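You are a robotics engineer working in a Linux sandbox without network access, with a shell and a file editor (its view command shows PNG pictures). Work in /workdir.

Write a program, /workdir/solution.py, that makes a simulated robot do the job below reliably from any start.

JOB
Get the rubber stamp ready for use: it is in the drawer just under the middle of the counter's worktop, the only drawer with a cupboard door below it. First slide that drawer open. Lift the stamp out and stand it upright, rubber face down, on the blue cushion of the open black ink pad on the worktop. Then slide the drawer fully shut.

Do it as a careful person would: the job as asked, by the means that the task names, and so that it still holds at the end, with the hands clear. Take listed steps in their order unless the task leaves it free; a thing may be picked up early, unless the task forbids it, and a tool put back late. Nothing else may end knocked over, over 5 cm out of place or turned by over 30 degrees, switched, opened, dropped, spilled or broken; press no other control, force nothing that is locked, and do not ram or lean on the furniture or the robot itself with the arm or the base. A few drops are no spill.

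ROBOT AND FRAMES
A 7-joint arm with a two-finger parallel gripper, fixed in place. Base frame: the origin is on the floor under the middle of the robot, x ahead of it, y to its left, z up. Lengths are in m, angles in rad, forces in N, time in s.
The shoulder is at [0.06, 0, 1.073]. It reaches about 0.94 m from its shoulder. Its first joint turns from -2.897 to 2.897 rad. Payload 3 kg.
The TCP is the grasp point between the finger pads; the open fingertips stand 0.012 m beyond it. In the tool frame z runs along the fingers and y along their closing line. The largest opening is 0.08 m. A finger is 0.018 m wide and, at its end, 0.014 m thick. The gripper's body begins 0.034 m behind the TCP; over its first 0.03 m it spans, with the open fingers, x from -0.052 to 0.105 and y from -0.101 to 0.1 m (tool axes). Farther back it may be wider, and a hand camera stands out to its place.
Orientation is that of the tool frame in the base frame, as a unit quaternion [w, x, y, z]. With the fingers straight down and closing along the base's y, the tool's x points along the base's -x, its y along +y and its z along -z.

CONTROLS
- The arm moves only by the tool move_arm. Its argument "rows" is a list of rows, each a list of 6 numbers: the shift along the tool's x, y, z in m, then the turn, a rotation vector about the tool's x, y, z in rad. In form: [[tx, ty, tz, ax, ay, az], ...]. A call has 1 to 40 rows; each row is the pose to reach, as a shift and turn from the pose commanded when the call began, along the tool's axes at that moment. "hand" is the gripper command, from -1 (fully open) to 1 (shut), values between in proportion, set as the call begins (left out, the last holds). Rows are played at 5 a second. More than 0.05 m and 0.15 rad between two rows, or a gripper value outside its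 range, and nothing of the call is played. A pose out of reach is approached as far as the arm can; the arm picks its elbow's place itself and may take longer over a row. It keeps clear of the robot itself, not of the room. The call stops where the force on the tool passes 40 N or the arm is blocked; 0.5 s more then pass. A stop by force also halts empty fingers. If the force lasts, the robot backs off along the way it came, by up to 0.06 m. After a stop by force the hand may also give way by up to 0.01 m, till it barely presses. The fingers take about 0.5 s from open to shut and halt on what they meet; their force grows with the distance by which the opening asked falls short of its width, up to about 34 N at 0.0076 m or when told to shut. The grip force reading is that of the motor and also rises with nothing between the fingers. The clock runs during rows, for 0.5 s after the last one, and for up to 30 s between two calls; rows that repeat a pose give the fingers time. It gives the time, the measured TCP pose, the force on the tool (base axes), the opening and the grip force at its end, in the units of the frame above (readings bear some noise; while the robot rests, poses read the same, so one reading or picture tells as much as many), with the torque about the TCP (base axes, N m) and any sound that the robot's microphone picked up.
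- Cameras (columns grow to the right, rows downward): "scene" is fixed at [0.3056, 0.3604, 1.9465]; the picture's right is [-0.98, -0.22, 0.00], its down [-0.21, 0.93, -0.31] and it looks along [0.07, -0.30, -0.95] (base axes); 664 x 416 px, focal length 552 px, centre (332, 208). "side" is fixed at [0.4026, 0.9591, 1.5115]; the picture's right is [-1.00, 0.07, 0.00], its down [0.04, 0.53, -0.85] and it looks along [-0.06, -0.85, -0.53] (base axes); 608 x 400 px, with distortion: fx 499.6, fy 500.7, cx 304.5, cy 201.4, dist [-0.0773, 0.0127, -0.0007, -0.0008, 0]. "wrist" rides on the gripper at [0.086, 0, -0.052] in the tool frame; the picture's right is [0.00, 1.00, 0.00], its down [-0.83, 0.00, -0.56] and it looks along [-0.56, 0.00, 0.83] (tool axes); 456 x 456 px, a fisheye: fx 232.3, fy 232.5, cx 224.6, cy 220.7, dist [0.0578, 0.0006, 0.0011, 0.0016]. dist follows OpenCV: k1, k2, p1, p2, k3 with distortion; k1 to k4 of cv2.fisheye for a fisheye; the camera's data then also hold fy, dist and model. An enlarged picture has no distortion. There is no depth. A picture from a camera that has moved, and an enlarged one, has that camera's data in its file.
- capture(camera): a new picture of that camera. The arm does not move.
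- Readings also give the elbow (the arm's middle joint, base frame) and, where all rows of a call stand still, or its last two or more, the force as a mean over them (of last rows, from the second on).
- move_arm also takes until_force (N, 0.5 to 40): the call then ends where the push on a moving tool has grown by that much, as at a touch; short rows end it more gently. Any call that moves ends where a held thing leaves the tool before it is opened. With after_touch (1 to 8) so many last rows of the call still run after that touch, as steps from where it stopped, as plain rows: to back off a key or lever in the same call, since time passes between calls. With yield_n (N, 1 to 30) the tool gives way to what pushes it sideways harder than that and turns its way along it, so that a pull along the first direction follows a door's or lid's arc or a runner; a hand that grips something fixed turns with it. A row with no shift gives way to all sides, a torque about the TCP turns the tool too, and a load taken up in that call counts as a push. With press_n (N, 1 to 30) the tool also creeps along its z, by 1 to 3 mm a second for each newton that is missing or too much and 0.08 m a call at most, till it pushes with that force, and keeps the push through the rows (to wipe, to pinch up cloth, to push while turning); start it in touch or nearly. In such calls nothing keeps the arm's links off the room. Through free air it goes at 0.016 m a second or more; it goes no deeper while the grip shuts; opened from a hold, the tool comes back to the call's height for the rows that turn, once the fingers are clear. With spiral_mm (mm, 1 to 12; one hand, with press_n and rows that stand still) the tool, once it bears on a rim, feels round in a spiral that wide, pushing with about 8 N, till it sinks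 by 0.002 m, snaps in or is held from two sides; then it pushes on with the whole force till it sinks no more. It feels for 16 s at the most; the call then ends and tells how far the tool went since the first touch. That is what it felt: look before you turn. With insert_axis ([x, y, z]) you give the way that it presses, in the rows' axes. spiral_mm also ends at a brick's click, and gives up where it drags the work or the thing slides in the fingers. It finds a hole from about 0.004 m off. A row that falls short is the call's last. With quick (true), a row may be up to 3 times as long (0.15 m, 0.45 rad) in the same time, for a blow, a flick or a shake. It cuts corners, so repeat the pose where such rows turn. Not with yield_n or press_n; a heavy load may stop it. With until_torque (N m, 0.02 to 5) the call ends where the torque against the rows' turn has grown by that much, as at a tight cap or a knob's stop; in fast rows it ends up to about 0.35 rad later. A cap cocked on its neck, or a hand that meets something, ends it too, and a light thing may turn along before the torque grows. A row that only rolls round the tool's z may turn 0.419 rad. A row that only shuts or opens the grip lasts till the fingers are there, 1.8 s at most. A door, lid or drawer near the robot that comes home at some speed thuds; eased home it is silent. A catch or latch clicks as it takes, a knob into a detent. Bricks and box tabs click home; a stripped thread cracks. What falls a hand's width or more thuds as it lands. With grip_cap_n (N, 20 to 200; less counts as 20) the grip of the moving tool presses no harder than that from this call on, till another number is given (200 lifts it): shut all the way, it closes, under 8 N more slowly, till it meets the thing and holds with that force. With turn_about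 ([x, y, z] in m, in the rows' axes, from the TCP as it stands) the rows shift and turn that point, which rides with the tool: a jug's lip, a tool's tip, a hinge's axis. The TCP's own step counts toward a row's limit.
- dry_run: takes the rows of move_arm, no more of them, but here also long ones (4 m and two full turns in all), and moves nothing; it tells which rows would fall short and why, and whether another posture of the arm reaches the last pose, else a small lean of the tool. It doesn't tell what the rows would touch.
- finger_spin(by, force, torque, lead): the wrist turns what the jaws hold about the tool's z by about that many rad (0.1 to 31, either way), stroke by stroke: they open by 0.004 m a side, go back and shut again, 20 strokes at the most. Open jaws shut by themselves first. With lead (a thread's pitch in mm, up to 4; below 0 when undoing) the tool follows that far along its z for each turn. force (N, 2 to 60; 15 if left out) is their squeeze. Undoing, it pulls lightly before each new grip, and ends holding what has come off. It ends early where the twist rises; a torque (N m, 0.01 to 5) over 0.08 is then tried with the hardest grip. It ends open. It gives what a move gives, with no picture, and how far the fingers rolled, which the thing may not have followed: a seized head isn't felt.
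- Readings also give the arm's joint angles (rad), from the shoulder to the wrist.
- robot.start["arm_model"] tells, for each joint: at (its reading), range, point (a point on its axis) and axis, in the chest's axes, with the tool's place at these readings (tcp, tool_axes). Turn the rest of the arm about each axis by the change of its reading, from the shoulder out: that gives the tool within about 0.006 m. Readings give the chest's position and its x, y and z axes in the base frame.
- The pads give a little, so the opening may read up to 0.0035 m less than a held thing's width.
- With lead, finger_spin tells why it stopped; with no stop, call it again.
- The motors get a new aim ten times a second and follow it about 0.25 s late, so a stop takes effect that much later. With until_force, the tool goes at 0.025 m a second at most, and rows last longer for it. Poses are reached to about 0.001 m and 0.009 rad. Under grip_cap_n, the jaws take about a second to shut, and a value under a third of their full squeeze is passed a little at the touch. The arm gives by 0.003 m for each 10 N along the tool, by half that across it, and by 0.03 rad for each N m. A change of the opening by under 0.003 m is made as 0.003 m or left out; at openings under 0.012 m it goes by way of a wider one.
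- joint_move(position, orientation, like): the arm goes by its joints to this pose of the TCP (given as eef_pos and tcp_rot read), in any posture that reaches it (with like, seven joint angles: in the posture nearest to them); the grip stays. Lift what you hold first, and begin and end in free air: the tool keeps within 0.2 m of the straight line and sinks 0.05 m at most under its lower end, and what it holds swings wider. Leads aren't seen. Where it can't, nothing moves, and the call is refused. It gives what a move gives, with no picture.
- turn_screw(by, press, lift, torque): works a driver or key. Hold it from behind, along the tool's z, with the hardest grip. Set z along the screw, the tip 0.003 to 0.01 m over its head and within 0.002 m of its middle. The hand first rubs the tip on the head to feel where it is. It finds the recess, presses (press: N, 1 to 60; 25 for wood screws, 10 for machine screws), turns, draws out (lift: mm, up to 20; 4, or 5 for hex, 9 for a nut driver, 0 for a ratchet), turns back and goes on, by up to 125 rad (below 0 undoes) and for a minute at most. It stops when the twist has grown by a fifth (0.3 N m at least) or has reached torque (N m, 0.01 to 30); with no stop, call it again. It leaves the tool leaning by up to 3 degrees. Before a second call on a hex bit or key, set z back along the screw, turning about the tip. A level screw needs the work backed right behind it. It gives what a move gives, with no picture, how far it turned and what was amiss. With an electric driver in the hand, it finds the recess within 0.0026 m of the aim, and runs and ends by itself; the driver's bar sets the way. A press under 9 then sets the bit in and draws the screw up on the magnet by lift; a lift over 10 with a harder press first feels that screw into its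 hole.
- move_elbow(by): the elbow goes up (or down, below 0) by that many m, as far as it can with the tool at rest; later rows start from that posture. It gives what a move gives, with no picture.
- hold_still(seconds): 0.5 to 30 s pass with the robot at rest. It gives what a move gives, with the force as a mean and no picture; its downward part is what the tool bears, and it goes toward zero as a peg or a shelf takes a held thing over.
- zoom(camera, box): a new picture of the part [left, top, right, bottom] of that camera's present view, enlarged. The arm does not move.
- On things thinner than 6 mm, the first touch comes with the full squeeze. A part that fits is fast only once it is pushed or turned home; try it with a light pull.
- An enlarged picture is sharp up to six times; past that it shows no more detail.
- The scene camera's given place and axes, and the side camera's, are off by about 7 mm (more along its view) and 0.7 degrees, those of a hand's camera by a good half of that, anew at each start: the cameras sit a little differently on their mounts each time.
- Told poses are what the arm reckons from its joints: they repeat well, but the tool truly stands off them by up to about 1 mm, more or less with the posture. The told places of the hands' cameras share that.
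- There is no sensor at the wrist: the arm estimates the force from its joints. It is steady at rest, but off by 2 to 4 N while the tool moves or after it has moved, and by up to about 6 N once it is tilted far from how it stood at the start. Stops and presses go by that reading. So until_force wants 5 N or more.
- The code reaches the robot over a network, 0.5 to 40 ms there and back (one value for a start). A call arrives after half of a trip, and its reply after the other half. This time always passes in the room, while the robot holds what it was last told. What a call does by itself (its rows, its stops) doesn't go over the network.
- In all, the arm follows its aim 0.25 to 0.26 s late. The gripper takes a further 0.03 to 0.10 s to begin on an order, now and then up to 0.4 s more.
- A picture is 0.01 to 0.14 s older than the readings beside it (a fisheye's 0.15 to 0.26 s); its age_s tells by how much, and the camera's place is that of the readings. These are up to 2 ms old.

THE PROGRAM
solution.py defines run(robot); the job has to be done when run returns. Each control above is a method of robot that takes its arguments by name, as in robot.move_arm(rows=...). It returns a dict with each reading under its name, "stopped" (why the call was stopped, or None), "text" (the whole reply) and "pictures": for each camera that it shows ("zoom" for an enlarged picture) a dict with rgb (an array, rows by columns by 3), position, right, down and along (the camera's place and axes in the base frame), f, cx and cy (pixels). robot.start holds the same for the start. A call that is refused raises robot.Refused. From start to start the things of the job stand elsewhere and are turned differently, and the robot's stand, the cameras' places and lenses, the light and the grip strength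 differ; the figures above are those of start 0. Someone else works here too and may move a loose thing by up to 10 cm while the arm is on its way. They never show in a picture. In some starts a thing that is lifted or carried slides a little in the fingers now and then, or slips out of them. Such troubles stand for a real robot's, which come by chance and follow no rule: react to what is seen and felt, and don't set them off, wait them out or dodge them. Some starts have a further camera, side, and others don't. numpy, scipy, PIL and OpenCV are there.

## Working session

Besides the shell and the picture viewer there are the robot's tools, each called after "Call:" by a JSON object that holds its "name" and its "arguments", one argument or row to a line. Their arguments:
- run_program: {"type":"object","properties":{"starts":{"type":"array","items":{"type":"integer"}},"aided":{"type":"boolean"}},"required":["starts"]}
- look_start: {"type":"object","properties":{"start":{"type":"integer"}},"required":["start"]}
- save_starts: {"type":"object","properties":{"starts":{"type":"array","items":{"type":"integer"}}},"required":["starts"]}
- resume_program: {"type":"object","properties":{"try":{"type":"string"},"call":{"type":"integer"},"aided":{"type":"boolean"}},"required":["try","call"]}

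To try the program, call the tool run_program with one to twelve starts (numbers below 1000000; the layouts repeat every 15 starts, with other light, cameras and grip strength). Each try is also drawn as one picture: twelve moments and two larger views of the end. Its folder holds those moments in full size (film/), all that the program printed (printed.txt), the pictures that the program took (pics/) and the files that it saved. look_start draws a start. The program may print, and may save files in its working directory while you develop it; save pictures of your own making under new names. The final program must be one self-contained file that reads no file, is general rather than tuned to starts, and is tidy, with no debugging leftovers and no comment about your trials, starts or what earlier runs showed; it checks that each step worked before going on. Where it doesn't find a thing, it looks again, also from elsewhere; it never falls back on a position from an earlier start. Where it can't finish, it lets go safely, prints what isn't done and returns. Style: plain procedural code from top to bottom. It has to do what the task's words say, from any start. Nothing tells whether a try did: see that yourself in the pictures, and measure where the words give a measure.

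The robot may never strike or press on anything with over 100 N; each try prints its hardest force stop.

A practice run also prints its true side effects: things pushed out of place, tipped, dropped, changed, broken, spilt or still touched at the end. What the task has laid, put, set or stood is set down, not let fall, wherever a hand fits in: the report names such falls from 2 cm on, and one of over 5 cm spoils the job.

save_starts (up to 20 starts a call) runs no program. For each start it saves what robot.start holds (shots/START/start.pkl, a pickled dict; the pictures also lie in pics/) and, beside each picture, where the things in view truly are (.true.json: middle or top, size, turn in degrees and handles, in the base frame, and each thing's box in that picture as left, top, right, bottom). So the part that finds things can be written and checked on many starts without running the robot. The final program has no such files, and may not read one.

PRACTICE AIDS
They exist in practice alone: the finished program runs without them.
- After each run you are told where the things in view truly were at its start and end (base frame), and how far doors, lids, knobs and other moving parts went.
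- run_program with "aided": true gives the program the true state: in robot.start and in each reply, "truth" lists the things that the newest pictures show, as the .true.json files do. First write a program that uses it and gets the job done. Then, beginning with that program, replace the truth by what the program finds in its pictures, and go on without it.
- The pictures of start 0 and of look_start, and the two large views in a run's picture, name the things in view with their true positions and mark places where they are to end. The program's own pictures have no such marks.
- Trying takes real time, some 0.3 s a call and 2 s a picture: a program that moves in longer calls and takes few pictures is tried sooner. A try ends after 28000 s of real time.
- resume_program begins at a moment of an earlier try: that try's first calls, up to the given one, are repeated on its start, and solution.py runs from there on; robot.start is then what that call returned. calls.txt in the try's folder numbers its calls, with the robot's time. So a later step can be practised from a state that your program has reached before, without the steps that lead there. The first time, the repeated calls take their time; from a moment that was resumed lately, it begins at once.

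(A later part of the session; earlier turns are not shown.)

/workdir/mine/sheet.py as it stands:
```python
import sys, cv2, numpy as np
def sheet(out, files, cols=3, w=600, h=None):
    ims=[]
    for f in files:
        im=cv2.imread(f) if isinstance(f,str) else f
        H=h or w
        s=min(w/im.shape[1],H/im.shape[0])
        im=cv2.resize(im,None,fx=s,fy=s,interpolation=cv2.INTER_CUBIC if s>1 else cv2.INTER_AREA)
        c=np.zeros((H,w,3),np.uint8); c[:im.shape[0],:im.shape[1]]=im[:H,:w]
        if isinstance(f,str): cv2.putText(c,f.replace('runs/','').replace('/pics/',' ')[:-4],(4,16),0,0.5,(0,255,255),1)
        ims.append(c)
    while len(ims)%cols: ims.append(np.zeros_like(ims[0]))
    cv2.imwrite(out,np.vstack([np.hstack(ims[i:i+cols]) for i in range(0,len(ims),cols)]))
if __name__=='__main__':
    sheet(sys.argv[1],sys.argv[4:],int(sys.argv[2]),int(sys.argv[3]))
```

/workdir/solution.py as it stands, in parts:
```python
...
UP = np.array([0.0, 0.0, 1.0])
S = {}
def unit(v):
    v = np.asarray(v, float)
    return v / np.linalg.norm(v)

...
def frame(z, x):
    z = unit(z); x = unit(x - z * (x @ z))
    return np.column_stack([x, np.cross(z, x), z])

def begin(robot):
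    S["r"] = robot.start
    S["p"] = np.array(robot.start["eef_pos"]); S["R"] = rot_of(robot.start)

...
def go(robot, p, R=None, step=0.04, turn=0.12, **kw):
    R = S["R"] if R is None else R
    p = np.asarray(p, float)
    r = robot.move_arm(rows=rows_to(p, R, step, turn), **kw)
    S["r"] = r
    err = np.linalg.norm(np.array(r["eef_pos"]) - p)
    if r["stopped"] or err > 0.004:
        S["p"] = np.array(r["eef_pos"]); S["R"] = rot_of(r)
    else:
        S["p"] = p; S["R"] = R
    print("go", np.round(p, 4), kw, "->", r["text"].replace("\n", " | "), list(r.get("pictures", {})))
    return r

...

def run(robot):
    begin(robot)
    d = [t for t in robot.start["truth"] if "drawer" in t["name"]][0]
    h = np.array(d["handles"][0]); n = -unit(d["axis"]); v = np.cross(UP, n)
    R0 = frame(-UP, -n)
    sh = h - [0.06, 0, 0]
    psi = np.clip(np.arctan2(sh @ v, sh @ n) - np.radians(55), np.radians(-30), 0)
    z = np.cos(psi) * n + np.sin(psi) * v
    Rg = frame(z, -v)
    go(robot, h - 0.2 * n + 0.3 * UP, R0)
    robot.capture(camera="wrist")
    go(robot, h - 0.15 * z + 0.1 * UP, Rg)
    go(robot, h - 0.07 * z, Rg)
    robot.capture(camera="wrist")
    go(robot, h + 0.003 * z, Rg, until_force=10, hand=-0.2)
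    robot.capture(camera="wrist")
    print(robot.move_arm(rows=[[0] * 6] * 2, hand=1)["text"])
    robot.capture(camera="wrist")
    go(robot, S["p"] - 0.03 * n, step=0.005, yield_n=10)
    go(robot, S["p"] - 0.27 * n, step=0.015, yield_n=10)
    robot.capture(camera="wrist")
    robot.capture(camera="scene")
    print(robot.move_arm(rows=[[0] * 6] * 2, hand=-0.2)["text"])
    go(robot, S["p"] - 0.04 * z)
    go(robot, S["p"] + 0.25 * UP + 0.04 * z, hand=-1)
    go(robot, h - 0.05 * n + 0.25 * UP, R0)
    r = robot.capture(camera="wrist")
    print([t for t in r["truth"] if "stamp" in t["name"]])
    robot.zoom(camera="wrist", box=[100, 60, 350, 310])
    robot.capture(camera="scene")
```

```bash
cd /workdir; ls runs/004_start0/pics/*.png; cut -d'|' -f1,2,4,6,7,8 runs/004_start0/printed.txt | grep '^go'; P=runs/004_start0/pics; Q=runs/004_start9/pics; python3 mine/sheet.py mine/a.png 4 456 $(ls $P/*.png | grep -v 000_) $(ls $Q/*.png | tail -3)
```

```text
runs/004_start0/pics/000_scene.png
runs/004_start0/pics/000_side.png
runs/004_start0/pics/000_wrist.png
runs/004_start0/pics/002_wrist.png
runs/004_start0/pics/006_wrist.png
runs/004_start0/pics/008_wrist.png
runs/004_start0/pics/011_wrist.png
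runs/004_start0/pics/015_wrist.png
runs/004_start0/pics/016_scene.png
runs/004_start0/pics/022_wrist.png
runs/004_start0/pics/023_zoom.png
runs/004_start0/pics/024_scene.png
go [0.428 0.297 1.096] {} -> time_s: 1.7 | eef_pos: [0.4276, 0.2972, 1.0952] | contact_force: [1.3, -1.0, -0.3] | finger_gap: 0.08 | grasp_force: 0.0 | joint angles: [0.445, -0.25, 0.22, 2.276, 0.059, 1.11, 0.635] 
go [0.4948 0.366  0.896 ] {} -> time_s: 5.4 | eef_pos: [0.4948, 0.366, 0.8962] | contact_force: [-1.7, 0.7, 1.4] | finger_gap: 0.08 | grasp_force: 0.1 | joint angles: [0.798, 0.627, 0.293, 2.093, -1.691, 1.7, 1.119] 
go [0.5659 0.3292 0.796 ] {} -> time_s: 6.7 | eef_pos: [0.5658, 0.3291, 0.7964] | contact_force: [-0.9, 0.1, 0.1] | finger_gap: 0.08 | grasp_force: 0.0 | joint angles: [0.745, 0.887, 0.176, 1.922, -1.834, 1.62, 1.211] 
go [0.6307 0.2956 0.796 ] {'until_force': 10, 'hand': -0.2} -> time_s: 10.1 | eef_pos: [0.6308, 0.2948, 0.7958] | contact_force: [-1.2, 0.9, 0.7] | finger_gap: 0.048 | grasp_force: 0.1 | joint angles: [0.675, 0.909, 0.105, 1.855, -1.925, 1.517, 1.19] 
go [0.6007 0.2956 0.796 ] {'yield_n': 10} -> time_s: 13.3 | eef_pos: [0.6019, 0.2953, 0.7966] | contact_force: [3.4, 0.1, 2.8] | finger_gap: 0.0113 | grasp_force: 34.4 | joint angles: [0.702, 0.876, 0.119, 1.93, -1.899, 1.552, 1.227] 
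go [0.3307 0.2956 0.796 ] {'yield_n': 10} -> time_s: 17.6 | eef_pos: [0.3306, 0.2952, 0.7963] | contact_force: [0.6, 1.6, 0.2] | finger_gap: 0.0113 | grasp_force: 34.3 | joint angles: [0.958, 0.771, 0.372, 2.311, -1.454, 1.838, 1.517] 
go [0.2951 0.314  0.796 ] {} -> time_s: 19.9 | eef_pos: [0.2948, 0.3141, 0.7965] | contact_force: [0.1, 0.1, 0.9] | finger_gap: 0.0484 | grasp_force: 0.1 | joint angles: [1.011, 0.792, 0.415, 2.274, -1.381, 1.874, 1.513] 
go [0.3307 0.2956 1.046 ] {'hand': -1} -> time_s: 21.9 | eef_pos: [0.3304, 0.2952, 1.0465] | contact_force: [-1.1, 1.2, 0.6] | finger_gap: 0.08 | grasp_force: 0.1 | joint angles: [0.867, -0.047, 0.518, 2.587, -1.316, 1.712, 0.984] 
go [0.578 0.297 1.046] {} -> time_s: 25.6 | eef_pos: [0.5778, 0.2971, 1.0464] | contact_force: [0.9, 1.3, 0.1] | finger_gap: 0.08 | grasp_force: 0.1 | joint angles: [0.428, 0.169, 0.099, 1.916, -0.019, 1.056, 0.532] 
```

View /workdir/mine/a.png

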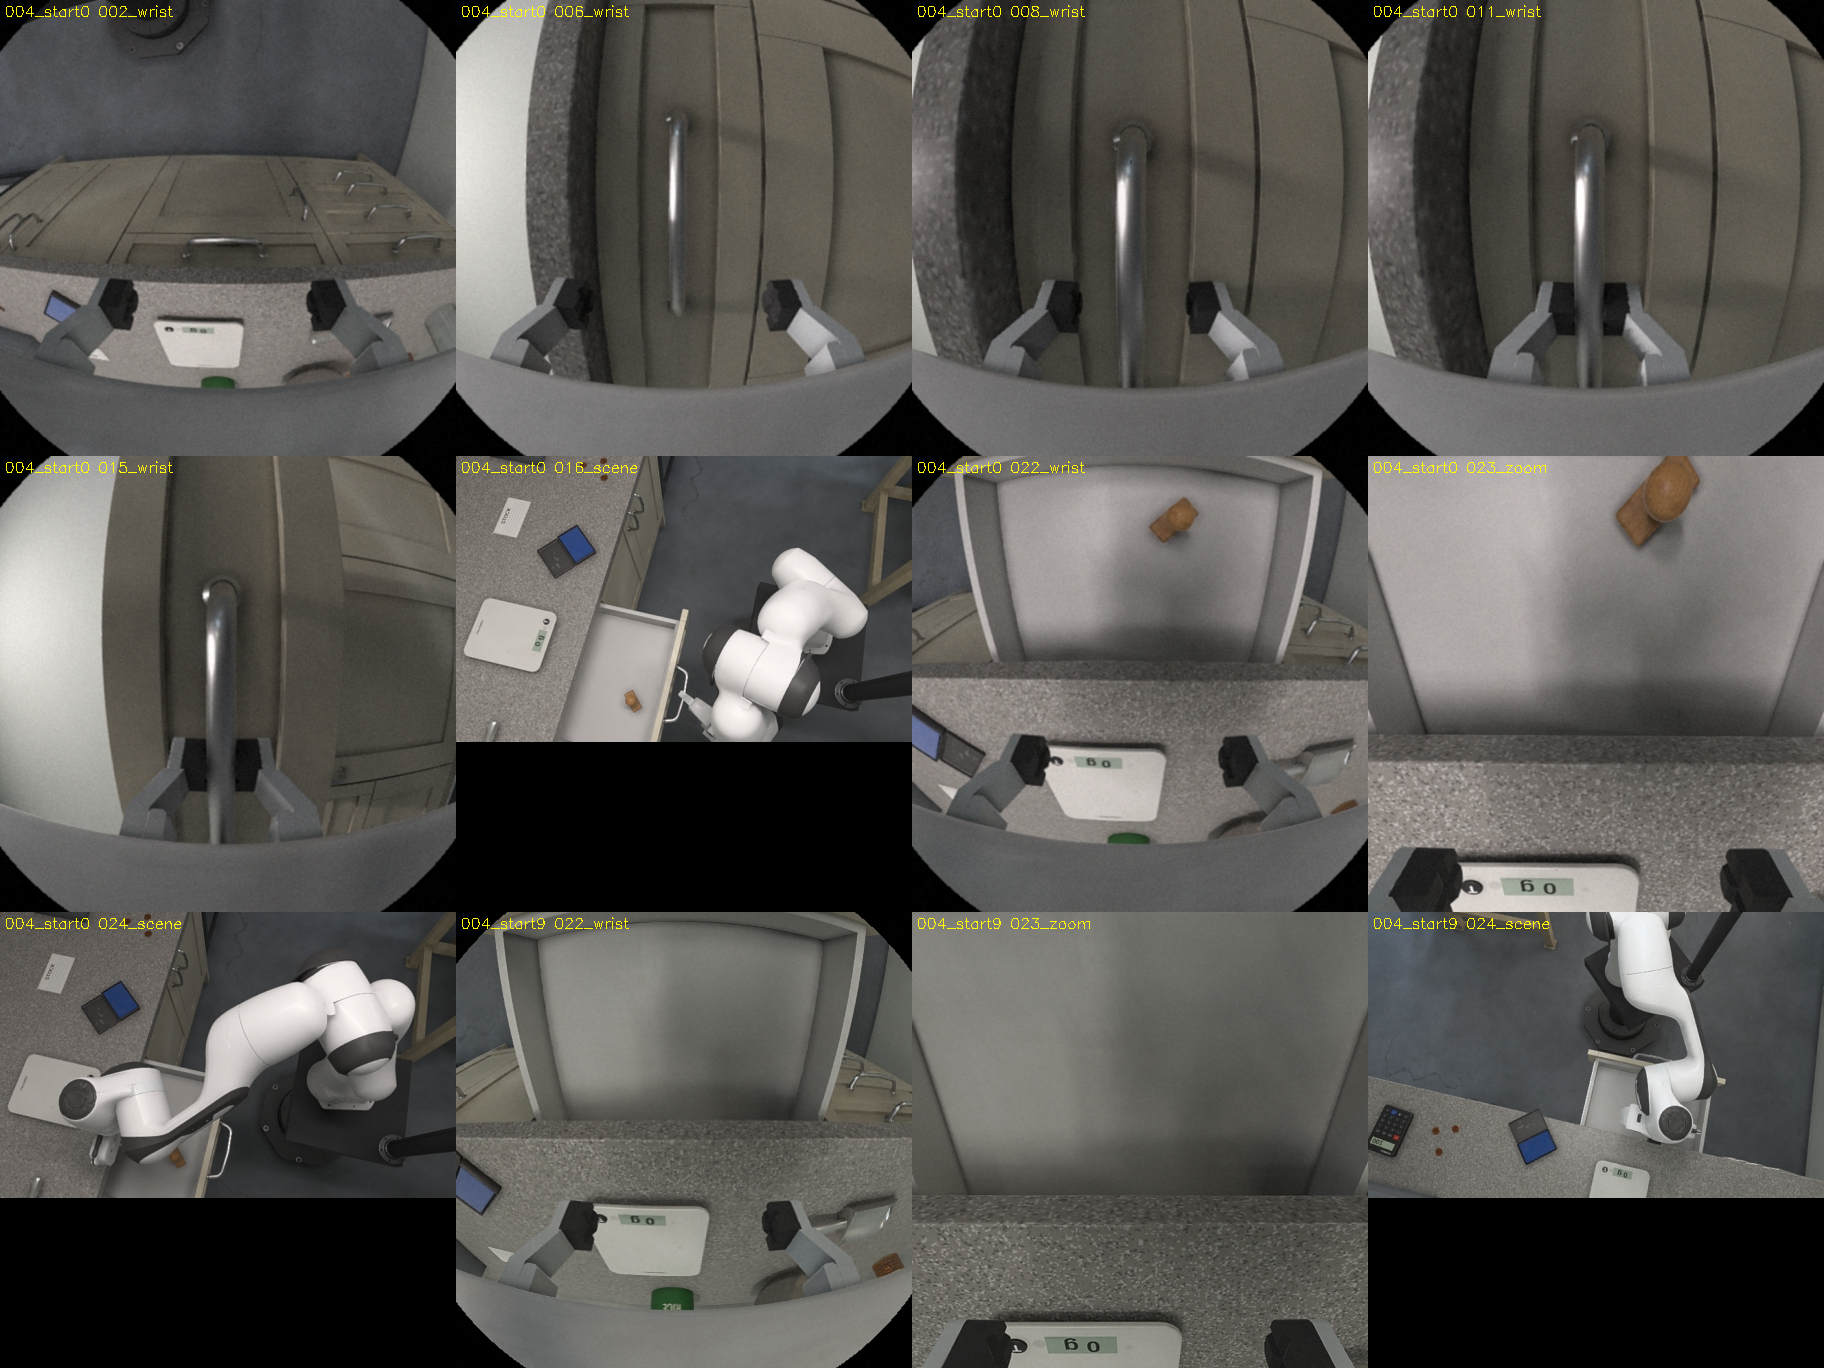

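```bash
cd /workdir; python3 - <<'EOF'
s=open('solution.py').read()
s=s.replace('''    print("go", np.round(p, 4), kw, "->", r["text"].replace("\\n", " | "), list(r.get("pictures", {})))''','''    print("go", np.round(p, 3), r["stopped"], "err %.4f" % err, r["joint angles"])''')
i=s.index("def run(")
s=s[:i]+'''def run(robot):
    begin(robot)
    d = [t for t in robot.start["truth"] if "drawer" in t["name"]][0]
    h = np.array(d["handles"][0]); n = -unit(d["axis"]); v = np.cross(UP, n)
    R0 = frame(-UP, -n)
    sh = h - [0.06, 0, 0]
    psi = np.clip(np.arctan2(sh @ v, sh @ n) - np.radians(55), np.radians(-30), 0)
    z = np.cos(psi) * n + np.sin(psi) * v
    Rg = frame(z, -v)
    go(robot, h - 0.2 * n + 0.3 * UP, R0)
    robot.capture(camera="wrist")
    go(robot, h - 0.15 * z + 0.1 * UP, Rg)
    go(robot, h - 0.07 * z, Rg)
    robot.capture(camera="wrist")
    go(robot, h + 0.003 * z, Rg, until_force=10, hand=-0.2)
    robot.move_arm(rows=[[0] * 6] * 2, hand=1)
    go(robot, S["p"] - 0.03 * n, step=0.005, yield_n=10)
    go(robot, S["p"] - 0.29 * n, step=0.015, yield_n=10)
    robot.move_arm(rows=[[0] * 6] * 2, hand=-0.2)
    go(robot, S["p"] - 0.04 * z)
    go(robot, S["p"] + 0.25 * UP + 0.04 * z, hand=-1)
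    go(robot, h - 0.12 * n + 0.25 * UP, R0)
    r = robot.capture(camera="wrist")
    T = [t for t in r["truth"] if "stamp" in t["name"]]
    go(robot, h - 0.17 * n + 0.13 * UP, R0)
    r = robot.capture(camera="wrist")
    T += [t for t in r["truth"] if "stamp" in t["name"]]
    print("STAMP", T[:1], [np.round([(np.array(t["centre"]) - h) @ n + 0.32, (np.array(t["centre"]) - h) @ v], 3) for t in T[:1]])
'''
open('solution.py','w').write(s)
EOF
```

```text
(no output)
```

Call:
{"name": "run_program", "arguments": {
  "starts": [9,1,2,3,4,5],
  "aided": true
}}

```text
start 9: the program ran to its end; ended at 28 s after 16 calls; force stops 0; side effects: stamp was dragged, not carried; picture: runs/005_start9/film.png
truly, at the start (base frame, m): left counter cupboard drawer middle [0.55, 0.759, 0.779], slid to 0.0 (shut 0.0, open 0.475); ink pad top [0.672, 0.421, 0.924], turned 174.0 degrees; ink pad middle [0.669, 0.385, 0.918], turned 174.0 degrees
truly, at the end (base frame, m): left counter cupboard drawer middle [0.324, 0.533, 0.779], slid to 0.3195 (shut 0.0, open 0.475); rubber stamp middle [0.502, 0.583, 0.798], turned 58.0 degrees; ink pad top [0.672, 0.421, 0.924], turned 174.0 degrees; kitchen scale tare button middle [0.528, 0.592, 0.929], slid to -0.0 (shut 0.0, open 0.002); kitchen scale middle [0.55, 0.692, 0.919], turned -45.0 degrees; ink pad middle [0.669, 0.385, 0.918], turned 174.0 degrees; scoop middle [0.281, 0.89, 0.931], turned -45.0 degrees
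truly, parts that move: left counter cupboard drawer slides from 0 (shut) to 475 (open) mm: 0 at the start, 0 to 319.5 on the way, 319.5 at the end; kitchen scale tare button slides from 0 (shut) to 2 (open) mm: -0 at the start, -0 to -0 on the way, -0 at the end; left counter cupboard door turns from 0 (shut) to 94 (open) degrees: 0 at the start, 0 to 0 on the way, 0 at the end
go [0.234 0.443 1.096] None err 0.0011 [0.602, -0.278, 0.557, 2.264, 0.162, 1.121, 0.286]
go [0.23  0.545 0.896] None err 0.0014 [1.026, 0.658, 0.609, 2.213, -1.991, 1.784, 1.107]
go [0.307 0.566 0.796] None err 0.0004 [1.031, 0.925, 0.438, 1.998, -2.178, 1.724, 1.164]
go [0.378 0.585 0.796] None err 0.0010 [0.962, 0.955, 0.382, 1.885, -2.274, 1.607, 1.119]
go [0.357 0.564 0.796] None err 0.0017 [0.972, 0.92, 0.394, 1.974, -2.248, 1.653, 1.161]
go [0.152 0.359 0.796] None err 0.0012 [1.15, 0.85, 0.644, 2.522, -1.761, 2.056, 1.593]
go [0.113 0.348 0.796] None err 0.0006 [1.211, 0.888, 0.698, 2.499, -1.66, 2.098, 1.621]
go [0.152 0.359 1.046] None err 0.0004 [0.923, -0.468, 0.99, 2.838, -1.328, 1.265, 0.955]
go [0.29  0.499 1.046] None err 0.0008 [0.757, 0.035, 0.384, 2.096, -0.014, 1.014, 0.365]
go [0.255 0.464 0.926] None err 0.0006 [0.771, 0.098, 0.401, 2.375, -0.063, 0.675, 0.435]
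STAMP [{'name': 'rubber stamp', 'centre': [0.502, 0.583, 0.798], 'size': [0.062, 0.032, 0.078], 'yaw': 58.0, 'tilt': 0, 'foot_top_z': [0.759, 0.837], 'handles': [[0.502, 0.583, 0.82]]}] [array([ 0.409, -0.091])]

start 1: the program ran to its end; ended at 29 s after 16 calls; force stops 0; side effects: stamp was dragged, not carried; picture: runs/005_start1/film.png
truly, at the start (base frame, m): left counter cupboard drawer middle [0.9, -0.126, 0.779], slid to 0.0 (shut 0.0, open 0.475); ink pad top [0.606, -0.173, 0.924], turned -138.0 degrees
truly, at the end (base frame, m): left counter cupboard drawer middle [0.675, 0.1, 0.779], slid to 0.319 (shut 0.0, open 0.475); rubber stamp middle [0.723, 0.132, 0.798], turned 50.0 degrees; ink pad top [0.606, -0.173, 0.924], turned -138.0 degrees; kitchen scale tare button middle [0.733, -0.104, 0.929], slid to -0.0 (shut 0.0, open 0.002); ink pad middle [0.63, -0.2, 0.918], turned -138.0 degrees; kitchen scale middle [0.833, -0.126, 0.919], turned -135.0 degrees; scoop middle [1.031, 0.143, 0.931], turned -135.0 degrees
truly, parts that move: left counter cupboard drawer slides from 0 (shut) to 475 (open) mm: 0 at the start, 0 to 319 on the way, 319 at the end; kitchen scale tare button slides from 0 (shut) to 2 (open) mm: -0 at the start, -0 to -0 on the way, -0 at the end; left counter cupboard door turns from 0 (shut) to 94 (open) degrees: 0 at the start, 0 to 0 on the way, 0 at the end
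go [0.584 0.19  1.096] None err 0.0008 [0.623, 0.012, -0.276, 1.99, 0.002, 1.143, 1.134]
go [0.63  0.165 0.896] None err 0.0007 [0.967, 0.679, -0.365, 2.023, -1.475, 1.367, 1.089]
go [0.681 0.103 0.796] None err 0.0005 [0.824, 0.969, -0.38, 1.831, -1.534, 1.25, 1.203]
go [0.727 0.047 0.796] None err 0.0007 [0.726, 1.018, -0.435, 1.752, -1.611, 1.155, 1.201]
go [0.706 0.068 0.796] None err 0.0020 [0.766, 0.993, -0.415, 1.798, -1.587, 1.19, 1.208]
go [0.501 0.273 0.796] None err 0.0010 [1.11, 0.887, -0.155, 1.92, -1.218, 1.574, 1.21]
go [0.475 0.304 0.796] None err 0.0003 [1.152, 0.904, -0.12, 1.871, -1.168, 1.63, 1.192]
go [0.501 0.273 1.046] None err 0.0005 [1.147, 0.288, -0.178, 2.152, -1.311, 1.723, 0.876]
go [0.64  0.134 1.046] None err 0.0007 [0.564, 0.176, -0.354, 1.92, 0.065, 1.058, 0.965]
go [0.605 0.169 0.926] None err 0.0007 [0.635, 0.272, -0.34, 2.135, 0.126, 0.756, 0.998]
STAMP [{'name': 'rubber stamp', 'centre': [0.723, 0.132, 0.798], 'size': [0.062, 0.032, 0.078], 'yaw': 50.0, 'tilt': 0, 'foot_top_z': [0.759, 0.837], 'handles': [[0.723, 0.132, 0.82]]}] [array([0.26 , 0.057])]

start 2: the program ran to its end; ended at 29 s after 16 calls; force stops 0; side effects: stamp was dragged, not carried; picture: runs/005_start2/film.png
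truly, at the start (base frame, m): left counter cupboard drawer middle [0.726, 0.548, 0.779], slid to 0.0 (shut 0.0, open 0.475); ink pad top [0.736, 0.194, 0.924], turned -141.0 degrees; kitchen scale tare button middle [0.592, 0.445, 0.929], slid to -0.0 (shut 0.0, open 0.002); kitchen scale middle [0.678, 0.5, 0.919], turned -90.0 degrees
truly, at the end (base frame, m): left counter cupboard drawer middle [0.406, 0.548, 0.779], slid to 0.3193 (shut 0.0, open 0.475); rubber stamp middle [0.419, 0.502, 0.798], turned -106.0 degrees; ink pad top [0.736, 0.194, 0.924], turned -141.0 degrees; kitchen scale tare button middle [0.592, 0.445, 0.929], slid to -0.0 (shut 0.0, open 0.002); kitchen scale middle [0.678, 0.5, 0.919], turned -90.0 degrees; scoop middle [0.628, 0.83, 0.931], turned -90.0 degrees
truly, parts that move: left counter cupboard drawer slides from 0 (shut) to 475 (open) mm: 0 at the start, 0 to 319.3 on the way, 319.3 at the end; kitchen scale tare button slides from 0 (shut) to 2 (open) mm: -0 at the start, -0 to -0 on the way, -0 at the end; left counter cupboard door turns from 0 (shut) to 94 (open) degrees: 0 at the start, 0 to 0 on the way, 0 at the end
go [0.278 0.548 1.096] None err 0.0015 [0.958, 0.11, 0.241, 1.868, -0.028, 1.168, 1.211]
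go [0.328 0.554 0.896] None err 0.0006 [1.422, 0.679, 0.037, 1.951, -1.651, 1.552, 1.058]
go [0.408 0.551 0.796] None err 0.0014 [1.335, 0.951, -0.031, 1.756, -1.756, 1.461, 1.148]
go [0.481 0.548 0.796] None err 0.0008 [1.255, 0.991, -0.086, 1.672, -1.831, 1.363, 1.129]
go [0.451 0.548 0.796] None err 0.0016 [1.288, 0.974, -0.066, 1.712, -1.801, 1.405, 1.14]
go [0.161 0.548 0.796] None err 0.0004 [1.613, 0.946, 0.18, 1.791, -1.452, 1.78, 1.183]
go [0.121 0.55  0.796] None err 0.0007 [1.662, 0.97, 0.209, 1.744, -1.408, 1.833, 1.175]
go [0.161 0.548 1.046] None err 0.0006 [1.569, 0.372, 0.237, 2.035, -1.431, 1.81, 0.853]
go [0.358 0.548 1.046] None err 0.0002 [0.935, 0.251, 0.148, 1.806, -0.042, 1.086, 1.105]
go [0.308 0.548 0.926] None err 0.0003 [0.983, 0.342, 0.169, 2.012, -0.084, 0.792, 1.208]
STAMP [{'name': 'rubber stamp', 'centre': [0.419, 0.502, 0.798], 'size': [0.062, 0.032, 0.078], 'yaw': -106.0, 'tilt': 0, 'foot_top_z': [0.759, 0.837], 'handles': [[0.419, 0.502, 0.82]]}] [array([ 0.261, -0.046])]

start 3: the program ran to its end; ended at 29 s after 16 calls; force stops 0; side effects: stamp was dragged, not carried; picture: runs/005_start3/film.png
truly, at the start (base frame, m): left counter cupboard drawer middle [0.826, 0.448, 0.779], slid to 0.0 (shut 0.0, open 0.475); ink pad top [0.754, 0.004, 0.924], turned -179.0 degrees; kitchen scale tare button middle [0.692, 0.345, 0.929], slid to -0.0 (shut 0.0, open 0.002)
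truly, at the end (base frame, m): left counter cupboard drawer middle [0.507, 0.448, 0.779], slid to 0.3183 (shut 0.0, open 0.475); rubber stamp middle [0.652, 0.568, 0.798], turned -88.0 degrees; ink pad top [0.754, 0.004, 0.924], turned -179.0 degrees; kitchen scale tare button middle [0.692, 0.345, 0.929], slid to -0.0 (shut 0.0, open 0.002); kitchen scale middle [0.778, 0.4, 0.919], turned -90.0 degrees; scoop middle [0.728, 0.73, 0.931], turned -90.0 degrees
truly, parts that move: left counter cupboard drawer slides from 0 (shut) to 475 (open) mm: 0 at the start, 0 to 318.3 on the way, 318.3 at the end; kitchen scale tare button slides from 0 (shut) to 2 (open) mm: -0 at the start, -0 to -0 on the way, -0 at the end; left counter cupboard door turns from 0 (shut) to 94 (open) degrees: 0 at the start, 0 to 0 on the way, 0 at the end
go [0.378 0.448 1.096] None err 0.0009 [0.553, -0.012, 0.398, 2.016, 0.005, 1.136, 0.948]
go [0.433 0.485 0.896] None err 0.0005 [1.049, 0.689, 0.229, 1.965, -1.726, 1.653, 1.052]
go [0.51  0.465 0.796] None err 0.0009 [0.99, 0.951, 0.133, 1.772, -1.847, 1.564, 1.134]
go [0.581 0.447 0.796] None err 0.0008 [0.918, 0.983, 0.068, 1.691, -1.922, 1.459, 1.11]
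go [0.551 0.447 0.796] None err 0.0024 [0.946, 0.955, 0.086, 1.754, -1.894, 1.497, 1.136]
go [0.261 0.447 0.796] None err 0.0025 [1.255, 0.871, 0.333, 2.023, -1.485, 1.857, 1.326]
go [0.222 0.457 0.796] None err 0.0005 [1.311, 0.899, 0.367, 1.976, -1.428, 1.906, 1.325]
go [0.261 0.447 1.046] None err 0.0006 [1.176, 0.22, 0.44, 2.271, -1.403, 1.815, 0.932]
go [0.458 0.448 1.046] None err 0.0009 [0.628, 0.18, 0.227, 1.908, -0.042, 1.056, 0.874]
go [0.408 0.448 0.926] None err 0.0004 [0.67, 0.255, 0.243, 2.147, -0.091, 0.745, 0.974]
STAMP [{'name': 'rubber stamp', 'centre': [0.652, 0.568, 0.798], 'size': [0.062, 0.032, 0.078], 'yaw': -88.0, 'tilt': 0, 'foot_top_z': [0.759, 0.837], 'handles': [[0.652, 0.568, 0.82]]}] [array([0.394, 0.12 ])]

start 4: the program ran to its end; ended at 29 s after 16 calls; force stops 0; side effects: stamp was dragged, not carried; picture: runs/005_start4/film.png
truly, at the start (base frame, m): left counter cupboard drawer middle [0.498, -0.725, 0.779], slid to 0.0 (shut 0.0, open 0.475); ink pad top [0.009, -0.626, 0.924], turned -76.0 degrees
truly, at the end (base frame, m): left counter cupboard drawer middle [0.498, -0.406, 0.779], slid to 0.3193 (shut 0.0, open 0.475); rubber stamp middle [0.545, -0.352, 0.798], turned -13.0 degrees; ink pad top [0.009, -0.626, 0.924], turned -76.0 degrees; kitchen scale tare button middle [0.395, -0.592, 0.929], slid to -0.0 (shut 0.0, open 0.002); kitchen scale middle [0.45, -0.678, 0.919], turned -180.0 degrees; scoop middle [0.78, -0.628, 0.931], turned -180.0 degrees
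truly, parts that move: left counter cupboard drawer slides from 0 (shut) to 475 (open) mm: 0 at the start, 0 to 319.3 on the way, 319.3 at the end; kitchen scale tare button slides from 0 (shut) to 2 (open) mm: -0 at the start, -0 to -0 on the way, -0 at the end; left counter cupboard door turns from 0 (shut) to 94 (open) degrees: 0 at the start, 0 to 0 on the way, 0 at the end
go [ 0.498 -0.278  1.096] None err 0.0008 [-0.609, -0.103, 0.04, 2.124, 0.007, 1.119, 1.004]
go [ 0.53  -0.332  0.896] None err 0.0002 [-0.279, 0.616, 0.033, 2.072, -1.609, 1.574, 1.115]
go [ 0.513 -0.41   0.796] None err 0.0003 [-0.375, 0.89, -0.033, 1.892, -1.728, 1.487, 1.22]
go [ 0.497 -0.481  0.796] None err 0.0010 [-0.447, 0.923, -0.108, 1.82, -1.81, 1.382, 1.206]
go [ 0.497 -0.451  0.796] None err 0.0022 [-0.408, 0.899, -0.093, 1.874, -1.777, 1.419, 1.225]
go [ 0.497 -0.161  0.796] None err 0.0012 [-0.047, 0.82, 0.147, 2.066, -1.328, 1.744, 1.346]
go [ 0.506 -0.122  0.796] None err 0.0003 [0.007, 0.841, 0.176, 2.019, -1.271, 1.787, 1.337]
go [ 0.497 -0.161  1.046] None err 0.0003 [-0.063, 0.173, 0.188, 2.313, -1.312, 1.801, 0.946]
go [ 0.498 -0.358  1.046] None err 0.0010 [-0.531, 0.077, -0.159, 2.039, 0.014, 1.026, 0.881]
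go [ 0.498 -0.308  0.926] None err 0.0002 [-0.482, 0.171, -0.131, 2.262, 0.031, 0.71, 0.942]
STAMP [{'name': 'rubber stamp', 'centre': [0.545, -0.352, 0.798], 'size': [0.062, 0.032, 0.078], 'yaw': -13.0, 'tilt': 0, 'foot_top_z': [0.759, 0.837], 'handles': [[0.545, -0.352, 0.82]]}] [array([0.194, 0.047])]

start 5: the program ran to its end; ended at 28 s after 16 calls; force stops 0; side effects: stamp was dragged, not carried; picture: runs/005_start5/film.png
truly, at the start (base frame, m): left counter cupboard drawer middle [0.676, 0.598, 0.779], slid to 0.0 (shut 0.0, open 0.475); ink pad top [0.619, 0.238, 0.924], turned -22.0 degrees; kitchen scale tare button middle [0.542, 0.495, 0.929], slid to -0.0 (shut 0.0, open 0.002)
truly, at the end (base frame, m): left counter cupboard drawer middle [0.356, 0.598, 0.779], slid to 0.3195 (shut 0.0, open 0.475); rubber stamp middle [0.334, 0.62, 0.798], turned -19.0 degrees; ink pad top [0.619, 0.238, 0.924], turned -22.0 degrees; kitchen scale tare button middle [0.542, 0.495, 0.929], slid to -0.0 (shut 0.0, open 0.002); kitchen scale middle [0.628, 0.55, 0.919], turned -90.0 degrees; scoop middle [0.578, 0.88, 0.931], turned -90.0 degrees
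truly, parts that move: left counter cupboard drawer slides from 0 (shut) to 475 (open) mm: 0 at the start, 0 to 319.5 on the way, 319.5 at the end; kitchen scale tare button slides from 0 (shut) to 2 (open) mm: -0 at the start, -0 to -0 on the way, -0 at the end; left counter cupboard door turns from 0 (shut) to 94 (open) degrees: 0 at the start, 0 to 0 on the way, 0 at the end
go [0.228 0.598 1.096] None err 0.0006 [0.389, 0.374, 1.047, 1.723, -0.339, 1.248, 1.52]
go [0.278 0.598 0.896] None err 0.0004 [1.15, 0.808, 0.466, 1.84, -1.824, 1.801, 0.974]
go [0.358 0.598 0.796] None err 0.0003 [1.122, 1.042, 0.342, 1.662, -1.946, 1.7, 1.042]
go [0.431 0.598 0.796] None err 0.0008 [1.042, 1.066, 0.297, 1.59, -2.026, 1.597, 1.011]
go [0.401 0.598 0.796] None err 0.0018 [1.072, 1.054, 0.314, 1.623, -1.995, 1.641, 1.023]
go [0.111 0.598 0.796] None err 0.0008 [1.454, 1.122, 0.49, 1.576, -1.677, 2.012, 1.08]
go [0.071 0.598 0.796] None err 0.0007 [1.52, 1.152, 0.506, 1.525, -1.648, 2.053, 1.075]
go [0.111 0.598 1.046] None err 0.0001 [1.34, 0.578, 0.616, 1.833, -1.587, 2.009, 0.798]
go [0.308 0.598 1.046] None err 0.0008 [0.471, 0.443, 0.829, 1.693, -0.353, 1.159, 1.393]
go [0.258 0.598 0.926] None err 0.0009 [0.555, 0.548, 0.77, 1.878, -0.482, 0.909, 1.555]
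STAMP [{'name': 'rubber stamp', 'centre': [0.334, 0.62, 0.798], 'size': [0.062, 0.032, 0.078], 'yaw': -19.0, 'tilt': 0, 'foot_top_z': [0.759, 0.837], 'handles': [[0.334, 0.62, 0.82]]}] [array([0.226, 0.022])]
```

```bash
cd /workdir; python3 - <<'EOF'
s=open('solution.py').read()
s=s.replace('''    print("go", np.round(p, 3), r["stopped"], "err %.4f" % err, r["joint angles"])''','''    if r["stopped"] or err > 0.004: print("go", np.round(p, 3), r["stopped"], "err %.4f" % err, r["joint angles"])''')
s=s.replace('print("STAMP", T[:1], [','print("STAMP", [')
open('solution.py','w').write(s)
EOF
```

```text
(no output)
```

Call:
{"name": "run_program", "arguments": {
  "starts": [6,7,8,10,11,12,13,14],
  "aided": true
}}

```text
start 6: the program ran to its end; ended at 27 s after 16 calls; force stops 0; side effects: stamp was dragged, not carried; picture: runs/006_start6/film.png
truly, at the start (base frame, m): left counter cupboard drawer middle [0.876, 0.297, 0.779], slid to 0.0 (shut 0.0, open 0.475); ink pad top [0.688, -0.177, 0.924], turned -53.0 degrees
truly, at the end (base frame, m): left counter cupboard drawer middle [0.556, 0.297, 0.779], slid to 0.3199 (shut 0.0, open 0.475); rubber stamp middle [0.629, 0.176, 0.798], turned -103.0 degrees; ink pad top [0.688, -0.177, 0.924], turned -53.0 degrees; kitchen scale tare button middle [0.742, 0.195, 0.929], slid to -0.0 (shut 0.0, open 0.002); kitchen scale middle [0.828, 0.25, 0.919], turned -90.0 degrees; scoop middle [0.778, 0.58, 0.931], turned -90.0 degrees
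truly, parts that move: left counter cupboard drawer slides from 0 (shut) to 475 (open) mm: 0 at the start, 0 to 319.9 on the way, 319.9 at the end; kitchen scale tare button slides from 0 (shut) to 2 (open) mm: -0 at the start, -0 to -0 on the way, -0 at the end; left counter cupboard door turns from 0 (shut) to 94 (open) degrees: 0 at the start, 0 to 0 on the way, 0 at the end
STAMP [array([ 0.321, -0.121])]

start 7: the program ran to its end; ended at 30 s after 16 calls; force stops 0; side effects: stamp was dragged, not carried; picture: runs/006_start7/film.png
truly, at the start (base frame, m): left counter cupboard drawer middle [0.776, 0.548, 0.779], slid to 0.0 (shut 0.0, open 0.475); ink pad top [0.944, 0.091, 0.924], turned -8.0 degrees; coin middle [0.628, -0.05, 0.911], turned -80.0 degrees; coin middle [0.648, -0.11, 0.911], turned -130.0 degrees; coin middle [0.708, -0.08, 0.911], turned -180.0 degrees
truly, at the end (base frame, m): left counter cupboard drawer middle [0.455, 0.548, 0.779], slid to 0.3204 (shut 0.0, open 0.475); rubber stamp middle [0.46, 0.683, 0.798], turned -127.0 degrees; ink pad top [0.944, 0.091, 0.924], turned -8.0 degrees; kitchen scale middle [0.728, 0.5, 0.919], turned -90.0 degrees; scoop middle [0.678, 0.83, 0.931], turned -90.0 degrees
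truly, parts that move: left counter cupboard drawer slides from 0 (shut) to 475 (open) mm: 0 at the start, 0 to 320.4 on the way, 320.4 at the end; kitchen scale tare button slides from 0 (shut) to 2 (open) mm: -0 at the start, -0 to -0 on the way, -0 at the end; left counter cupboard door turns from 0 (shut) to 94 (open) degrees: 0 at the start, 0 to 0 on the way, 0 at the end
STAMP [array([0.252, 0.135])]

start 8: the program ran to its end; ended at 28 s after 16 calls; force stops 0; side effects: stamp was dragged, not carried; picture: runs/006_start8/film.png
truly, at the start (base frame, m): left counter cupboard drawer middle [0.826, 0.447, 0.779], slid to 0.0 (shut 0.0, open 0.475); ink pad top [0.866, 0.205, 0.924], turned 71.0 degrees
truly, at the end (base frame, m): left counter cupboard drawer middle [0.505, 0.447, 0.779], slid to 0.3204 (shut 0.0, open 0.475); rubber stamp middle [0.433, 0.365, 0.798], turned -11.0 degrees; ink pad top [0.866, 0.205, 0.924], turned 71.0 degrees; kitchen scale tare button middle [0.692, 0.345, 0.929], slid to -0.0 (shut 0.0, open 0.002); kitchen scale middle [0.778, 0.4, 0.919], turned -90.0 degrees; scoop middle [0.728, 0.73, 0.931], turned -90.0 degrees
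truly, parts that move: left counter cupboard drawer slides from 0 (shut) to 475 (open) mm: 0 at the start, 0 to 320.4 on the way, 320.4 at the end; kitchen scale tare button slides from 0 (shut) to 2 (open) mm: -0 at the start, -0 to -0 on the way, -0 at the end; left counter cupboard door turns from 0 (shut) to 94 (open) degrees: 0 at the start, 0 to 0 on the way, 0 at the end
STAMP [array([ 0.175, -0.082])]

start 10: the program ran to its end; ended at 30 s after 16 calls; force stops 0; side effects: stamp was dragged, not carried; picture: runs/006_start10/film.png
truly, at the start (base frame, m): left counter cupboard drawer middle [0.776, 0.497, 0.779], slid to 0.0 (shut 0.0, open 0.475); ink pad top [0.718, 0.07, 0.924], turned 153.0 degrees; coin middle [0.628, -0.1, 0.911], turned -80.0 degrees; ink pad middle [0.702, 0.038, 0.918], turned 153.0 degrees; coin middle [0.648, -0.16, 0.911], turned -130.0 degrees; coin middle [0.708, -0.13, 0.911], turned 180.0 degrees
truly, at the end (base frame, m): left counter cupboard drawer middle [0.456, 0.497, 0.779], slid to 0.3195 (shut 0.0, open 0.475); rubber stamp middle [0.358, 0.408, 0.798], turned -8.0 degrees; ink pad top [0.718, 0.07, 0.924], turned 153.0 degrees; kitchen scale tare button middle [0.642, 0.395, 0.929], slid to -0.0 (shut 0.0, open 0.002); kitchen scale middle [0.728, 0.45, 0.919], turned -90.0 degrees; scoop middle [0.678, 0.78, 0.931], turned -90.0 degrees
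truly, parts that move: left counter cupboard drawer slides from 0 (shut) to 475 (open) mm: 0 at the start, 0 to 319.5 on the way, 319.5 at the end; kitchen scale tare button slides from 0 (shut) to 2 (open) mm: -0 at the start, -0 to -0 on the way, -0 at the end; left counter cupboard door turns from 0 (shut) to 94 (open) degrees: 0 at the start, 0 to 0 on the way, 0 at the end
STAMP [array([ 0.15 , -0.089])]

start 11: the program ran to its end; ended at 27 s after 16 calls; force stops 0; side effects: stamp was dragged, not carried; picture: runs/006_start11/film.png
truly, at the start (base frame, m): left counter cupboard drawer middle [0.726, 0.447, 0.779], slid to 0.0 (shut 0.0, open 0.475); ink pad top [0.686, 0.162, 0.924], turned 145.0 degrees; kitchen scale tare button middle [0.592, 0.345, 0.929], slid to -0.0 (shut 0.0, open 0.002)
truly, at the end (base frame, m): left counter cupboard drawer middle [0.406, 0.447, 0.779], slid to 0.3199 (shut 0.0, open 0.475); rubber stamp middle [0.51, 0.412, 0.798], turned 106.0 degrees; ink pad top [0.686, 0.162, 0.924], turned 145.0 degrees; kitchen scale tare button middle [0.592, 0.345, 0.929], slid to -0.0 (shut 0.0, open 0.002); kitchen scale middle [0.678, 0.4, 0.919], turned -90.0 degrees; scoop middle [0.628, 0.73, 0.931], turned -90.0 degrees
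truly, parts that move: left counter cupboard drawer slides from 0 (shut) to 475 (open) mm: 0 at the start, 0 to 319.9 on the way, 319.9 at the end; kitchen scale tare button slides from 0 (shut) to 2 (open) mm: -0 at the start, -0 to -0 on the way, -0 at the end; left counter cupboard door turns from 0 (shut) to 94 (open) degrees: 0 at the start, 0 to 0 on the way, 0 at the end
STAMP [array([ 0.352, -0.035])]

start 12: the program ran to its end; ended at 29 s after 16 calls; force stops 0; side effects: stamp was dragged, not carried; picture: runs/006_start12/film.png
truly, at the start (base frame, m): left counter cupboard drawer middle [0.676, 0.597, 0.779], slid to 0.0 (shut 0.0, open 0.475); ink pad top [0.838, 0.219, 0.924], turned 172.0 degrees
truly, at the end (base frame, m): left counter cupboard drawer middle [0.357, 0.597, 0.779], slid to 0.3193 (shut 0.0, open 0.475); rubber stamp middle [0.316, 0.566, 0.798], turned -107.0 degrees; ink pad top [0.838, 0.219, 0.924], turned 172.0 degrees; kitchen scale middle [0.628, 0.55, 0.919], turned -90.0 degrees; scoop middle [0.578, 0.88, 0.931], turned -90.0 degrees
truly, parts that move: left counter cupboard drawer slides from 0 (shut) to 475 (open) mm: 0 at the start, 0 to 319.3 on the way, 319.3 at the end; kitchen scale tare button slides from 0 (shut) to 2 (open) mm: -0 at the start, -0 to -0 on the way, -0 at the end; left counter cupboard door turns from 0 (shut) to 94 (open) degrees: 0 at the start, 0 to 0 on the way, 0 at the end
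STAMP [array([ 0.208, -0.031])]

start 13: the program ran to its end; ended at 27 s after 16 calls; force stops 0; side effects: stamp was dragged, not carried; picture: runs/006_start13/film.png
truly, at the start (base frame, m): left counter cupboard drawer middle [0.479, 0.83, 0.779], slid to 0.0 (shut 0.0, open 0.475); ink pad top [0.643, 0.587, 0.924], turned 61.0 degrees
truly, at the end (base frame, m): left counter cupboard drawer middle [0.253, 0.604, 0.779], slid to 0.3198 (shut 0.0, open 0.475); rubber stamp middle [0.288, 0.763, 0.798], turned -162.0 degrees; ink pad top [0.643, 0.587, 0.924], turned 61.0 degrees; kitchen scale tare button middle [0.457, 0.663, 0.929], slid to -0.0 (shut 0.0, open 0.002); kitchen scale middle [0.479, 0.762, 0.919], turned -45.0 degrees; scoop middle [0.211, 0.96, 0.931], turned -45.0 degrees; ink pad middle [0.612, 0.605, 0.918], turned 61.0 degrees
truly, parts that move: left counter cupboard drawer slides from 0 (shut) to 475 (open) mm: 0 at the start, 0 to 319.8 on the way, 319.8 at the end; kitchen scale tare button slides from 0 (shut) to 2 (open) mm: -0 at the start, -0 to -0 on the way, -0 at the end; left counter cupboard door turns from 0 (shut) to 94 (open) degrees: 0 at the start, 0 to 0 on the way, 0 at the end
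STAMP [array([0.385, 0.088])]

start 14: the program ran to its end; ended at 31 s after 16 calls; force stops 0; side effects: stamp was dragged, not carried; picture: runs/006_start14/film.png
truly, at the start (base frame, m): left counter cupboard drawer middle [0.726, 0.548, 0.779], slid to 0.0 (shut 0.0, open 0.475); ink pad top [0.571, 0.307, 0.924], turned 153.0 degrees
truly, at the end (base frame, m): left counter cupboard drawer middle [0.407, 0.548, 0.779], slid to 0.3191 (shut 0.0, open 0.475); rubber stamp middle [0.407, 0.424, 0.798], turned -43.0 degrees; ink pad top [0.571, 0.307, 0.924], turned 153.0 degrees; kitchen scale tare button middle [0.592, 0.445, 0.929], slid to -0.0 (shut 0.0, open 0.002); ink pad middle [0.555, 0.275, 0.918], turned 153.0 degrees; kitchen scale middle [0.678, 0.5, 0.919], turned -90.0 degrees; scoop middle [0.628, 0.83, 0.931], turned -90.0 degrees
truly, parts that move: left counter cupboard drawer slides from 0 (shut) to 475 (open) mm: 0 at the start, 0 to 319.1 on the way, 319.1 at the end; kitchen scale tare button slides from 0 (shut) to 2 (open) mm: -0 at the start, -0 to -0 on the way, -0 at the end; left counter cupboard door turns from 0 (shut) to 94 (open) degrees: 0 at the start, 0 to 0 on the way, 0 at the end
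STAMP [array([ 0.249, -0.124])]
```

```bash
cd /workdir; cat runs/005_start2/calls.txt | tail -6; cat mine/base.py > solution.py; sed -i 's/^    print("go".*/    print("go", np.round(p, 3), r["stopped"], "err %.4f" % err, r["joint angles"])/' solution.py mine/base.py; cat >> solution.py <<'EOF'

def run(robot):
    begin(robot)
    s = np.array([0.419, 0.502, 0.82]); n = np.array([1., 0, 0]); v = np.cross(UP, n)
    go(robot, s - 0.05 * n + 0.2 * UP, frame(-UP, -n))
    robot.capture(camera="wrist")
    robot.capture(camera="scene")
    go(robot, s - 0.07 * n + 0.08 * UP, frame(-UP, -n))
    robot.zoom(camera="wrist", box=[150, 130, 300, 280])
    a = np.radians(-16); d = np.array([np.cos(a), np.sin(a), 0])
    t = np.radians(30)
    R = frame(-np.cos(t) * UP + np.sin(t) * d, -d)
    go(robot, s - 0.06 * d + 0.06 * UP, R)
    go(robot, s - 0.05 * d + 0.0 * UP, R)
    robot.capture(camera="wrist")
    robot.zoom(camera="wrist", box=[135, 130, 315, 310])
    robot.zoom(camera="side", box=[150, 150, 450, 400])
    go(robot, s, R)
    robot.capture(camera="wrist")
    print(robot.move_arm(rows=[[0] * 6] * 2, hand=1)["text"])
    robot.capture(camera="wrist")
    go(robot, s + 0.05 * UP - 0.03 * d, R)
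    go(robot, s + 0.2 * UP - 0.05 * d, R)
    r = robot.capture(camera="wrist")
    print([t for t in r["truth"] if "stamp" in t["name"]])
    robot.zoom(camera="wrist", box=[100, 110, 350, 360])
    robot.capture(camera="side")
    robot.capture(camera="scene")
EOF
```

```text
11 22.0 s move_arm
12 23.9 s move_arm
13 28.0 s move_arm
14 28.0 s capture
15 29.4 s move_arm
16 29.4 s capture
```

Call:
{"name": "resume_program", "arguments": {
  "try": "005_start2",
  "call": 14,
  "aided": true
}}

```text
start 2: the program ran to its end; ended at 38 s after 20 calls; force stops 0; side effects: stamp is still touched; picture: runs/007_start2/film.png
truly, at the start (base frame, m): left counter cupboard drawer middle [0.726, 0.548, 0.779], slid to 0.0 (shut 0.0, open 0.475); ink pad top [0.736, 0.194, 0.924], turned -141.0 degrees; kitchen scale tare button middle [0.592, 0.445, 0.929], slid to -0.0 (shut 0.0, open 0.002); kitchen scale middle [0.678, 0.5, 0.919], turned -90.0 degrees
truly, at the end (base frame, m): left counter cupboard drawer middle [0.406, 0.548, 0.779], slid to 0.3193 (shut 0.0, open 0.475); rubber stamp middle [0.371, 0.516, 0.998], turned -106.0 degrees; ink pad top [0.736, 0.194, 0.924], turned -141.0 degrees; kitchen scale tare button middle [0.592, 0.445, 0.929], slid to -0.0 (shut 0.0, open 0.002); kitchen scale middle [0.678, 0.5, 0.919], turned -90.0 degrees; scoop middle [0.628, 0.83, 0.931], turned -90.0 degrees
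truly, parts that move: left counter cupboard drawer slides from 0 (shut) to 475 (open) mm: 0 at the start, 0 to 319.3 on the way, 319.3 at the end; kitchen scale tare button slides from 0 (shut) to 2 (open) mm: -0 at the start, -0 to -0 on the way, -0 at the end; left counter cupboard door turns from 0 (shut) to 94 (open) degrees: 0 at the start, 0 to 0 on the way, 0 at the end
go [0.369 0.502 1.02 ] None err 0.0004 [0.892, 0.175, 0.133, 1.983, -0.026, 0.983, 1.035]
go [0.349 0.502 0.9  ] None err 0.0007 [0.913, 0.328, 0.14, 2.11, -0.072, 0.705, 1.096]
go [0.361 0.519 0.88 ] None err 0.0005 [1.283, 0.426, -0.154, 2.053, -0.724, 0.726, 1.984]
go [0.371 0.516 0.82 ] None err 0.0005 [1.307, 0.562, -0.208, 2.025, -0.75, 0.618, 2.039]
go [0.419 0.502 0.82 ] None err 0.0007 [1.236, 0.583, -0.227, 1.997, -0.752, 0.576, 1.962]
time_s: 35.2
eef_pos: [0.4189, 0.5019, 0.8207]
tcp_rot: [0.257, 0.131, 0.957, -0.036]
contact_force: [-0.9, 0.8, -2.1]
mean force: [-0.71, 1.01, -2.05]
moment: [-0.23, -0.17, -0.14]
finger_gap: 0.03
grasp_force: 24.1
joint angles: [1.239, 0.583, -0.232, 1.997, -0.757, 0.574, 1.97]
elbow: [0.1558, 0.2221, 1.2932]
joints allow a turn about the tool's z of: [1.222, -5.76]
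chest position: [0.0001, 0.0001, 1.0731]
chest axes: [[1.0, 0.0, 0.0], [0.0, 1.0, 0.0], [0.0, 0.0, 1.0]]
go [0.39 0.51 0.87] None err 0.0006 [1.272, 0.459, -0.201, 2.04, -0.723, 0.675, 1.948]
go [0.371 0.516 1.02 ] None err 0.0008 [1.283, 0.194, -0.141, 2.005, -0.614, 0.958, 1.782]
[{'name': 'rubber stamp', 'centre': [0.371, 0.516, 0.998], 'size': [0.062, 0.032, 0.078], 'yaw': -106.0, 'tilt': 0, 'foot_top_z': [0.959, 1.038], 'handles': [[0.371, 0.516, 1.02]]}]
```

```bash
cd /workdir; P=runs/007_start2/pics; ls $P/*.png; python3 mine/sheet.py mine/a.png 4 456 $(ls $P/*.png | tail -12)
```

```text
runs/007_start2/pics/019_wrist.png
runs/007_start2/pics/021_wrist.png
runs/007_start2/pics/022_scene.png
runs/007_start2/pics/024_zoom.png
runs/007_start2/pics/027_wrist.png
runs/007_start2/pics/028_zoom.png
runs/007_start2/pics/029_zoom.png
runs/007_start2/pics/031_wrist.png
runs/007_start2/pics/034_wrist.png
runs/007_start2/pics/037_wrist.png
runs/007_start2/pics/038_zoom.png
runs/007_start2/pics/039_side.png
runs/007_start2/pics/040_scene.png
```

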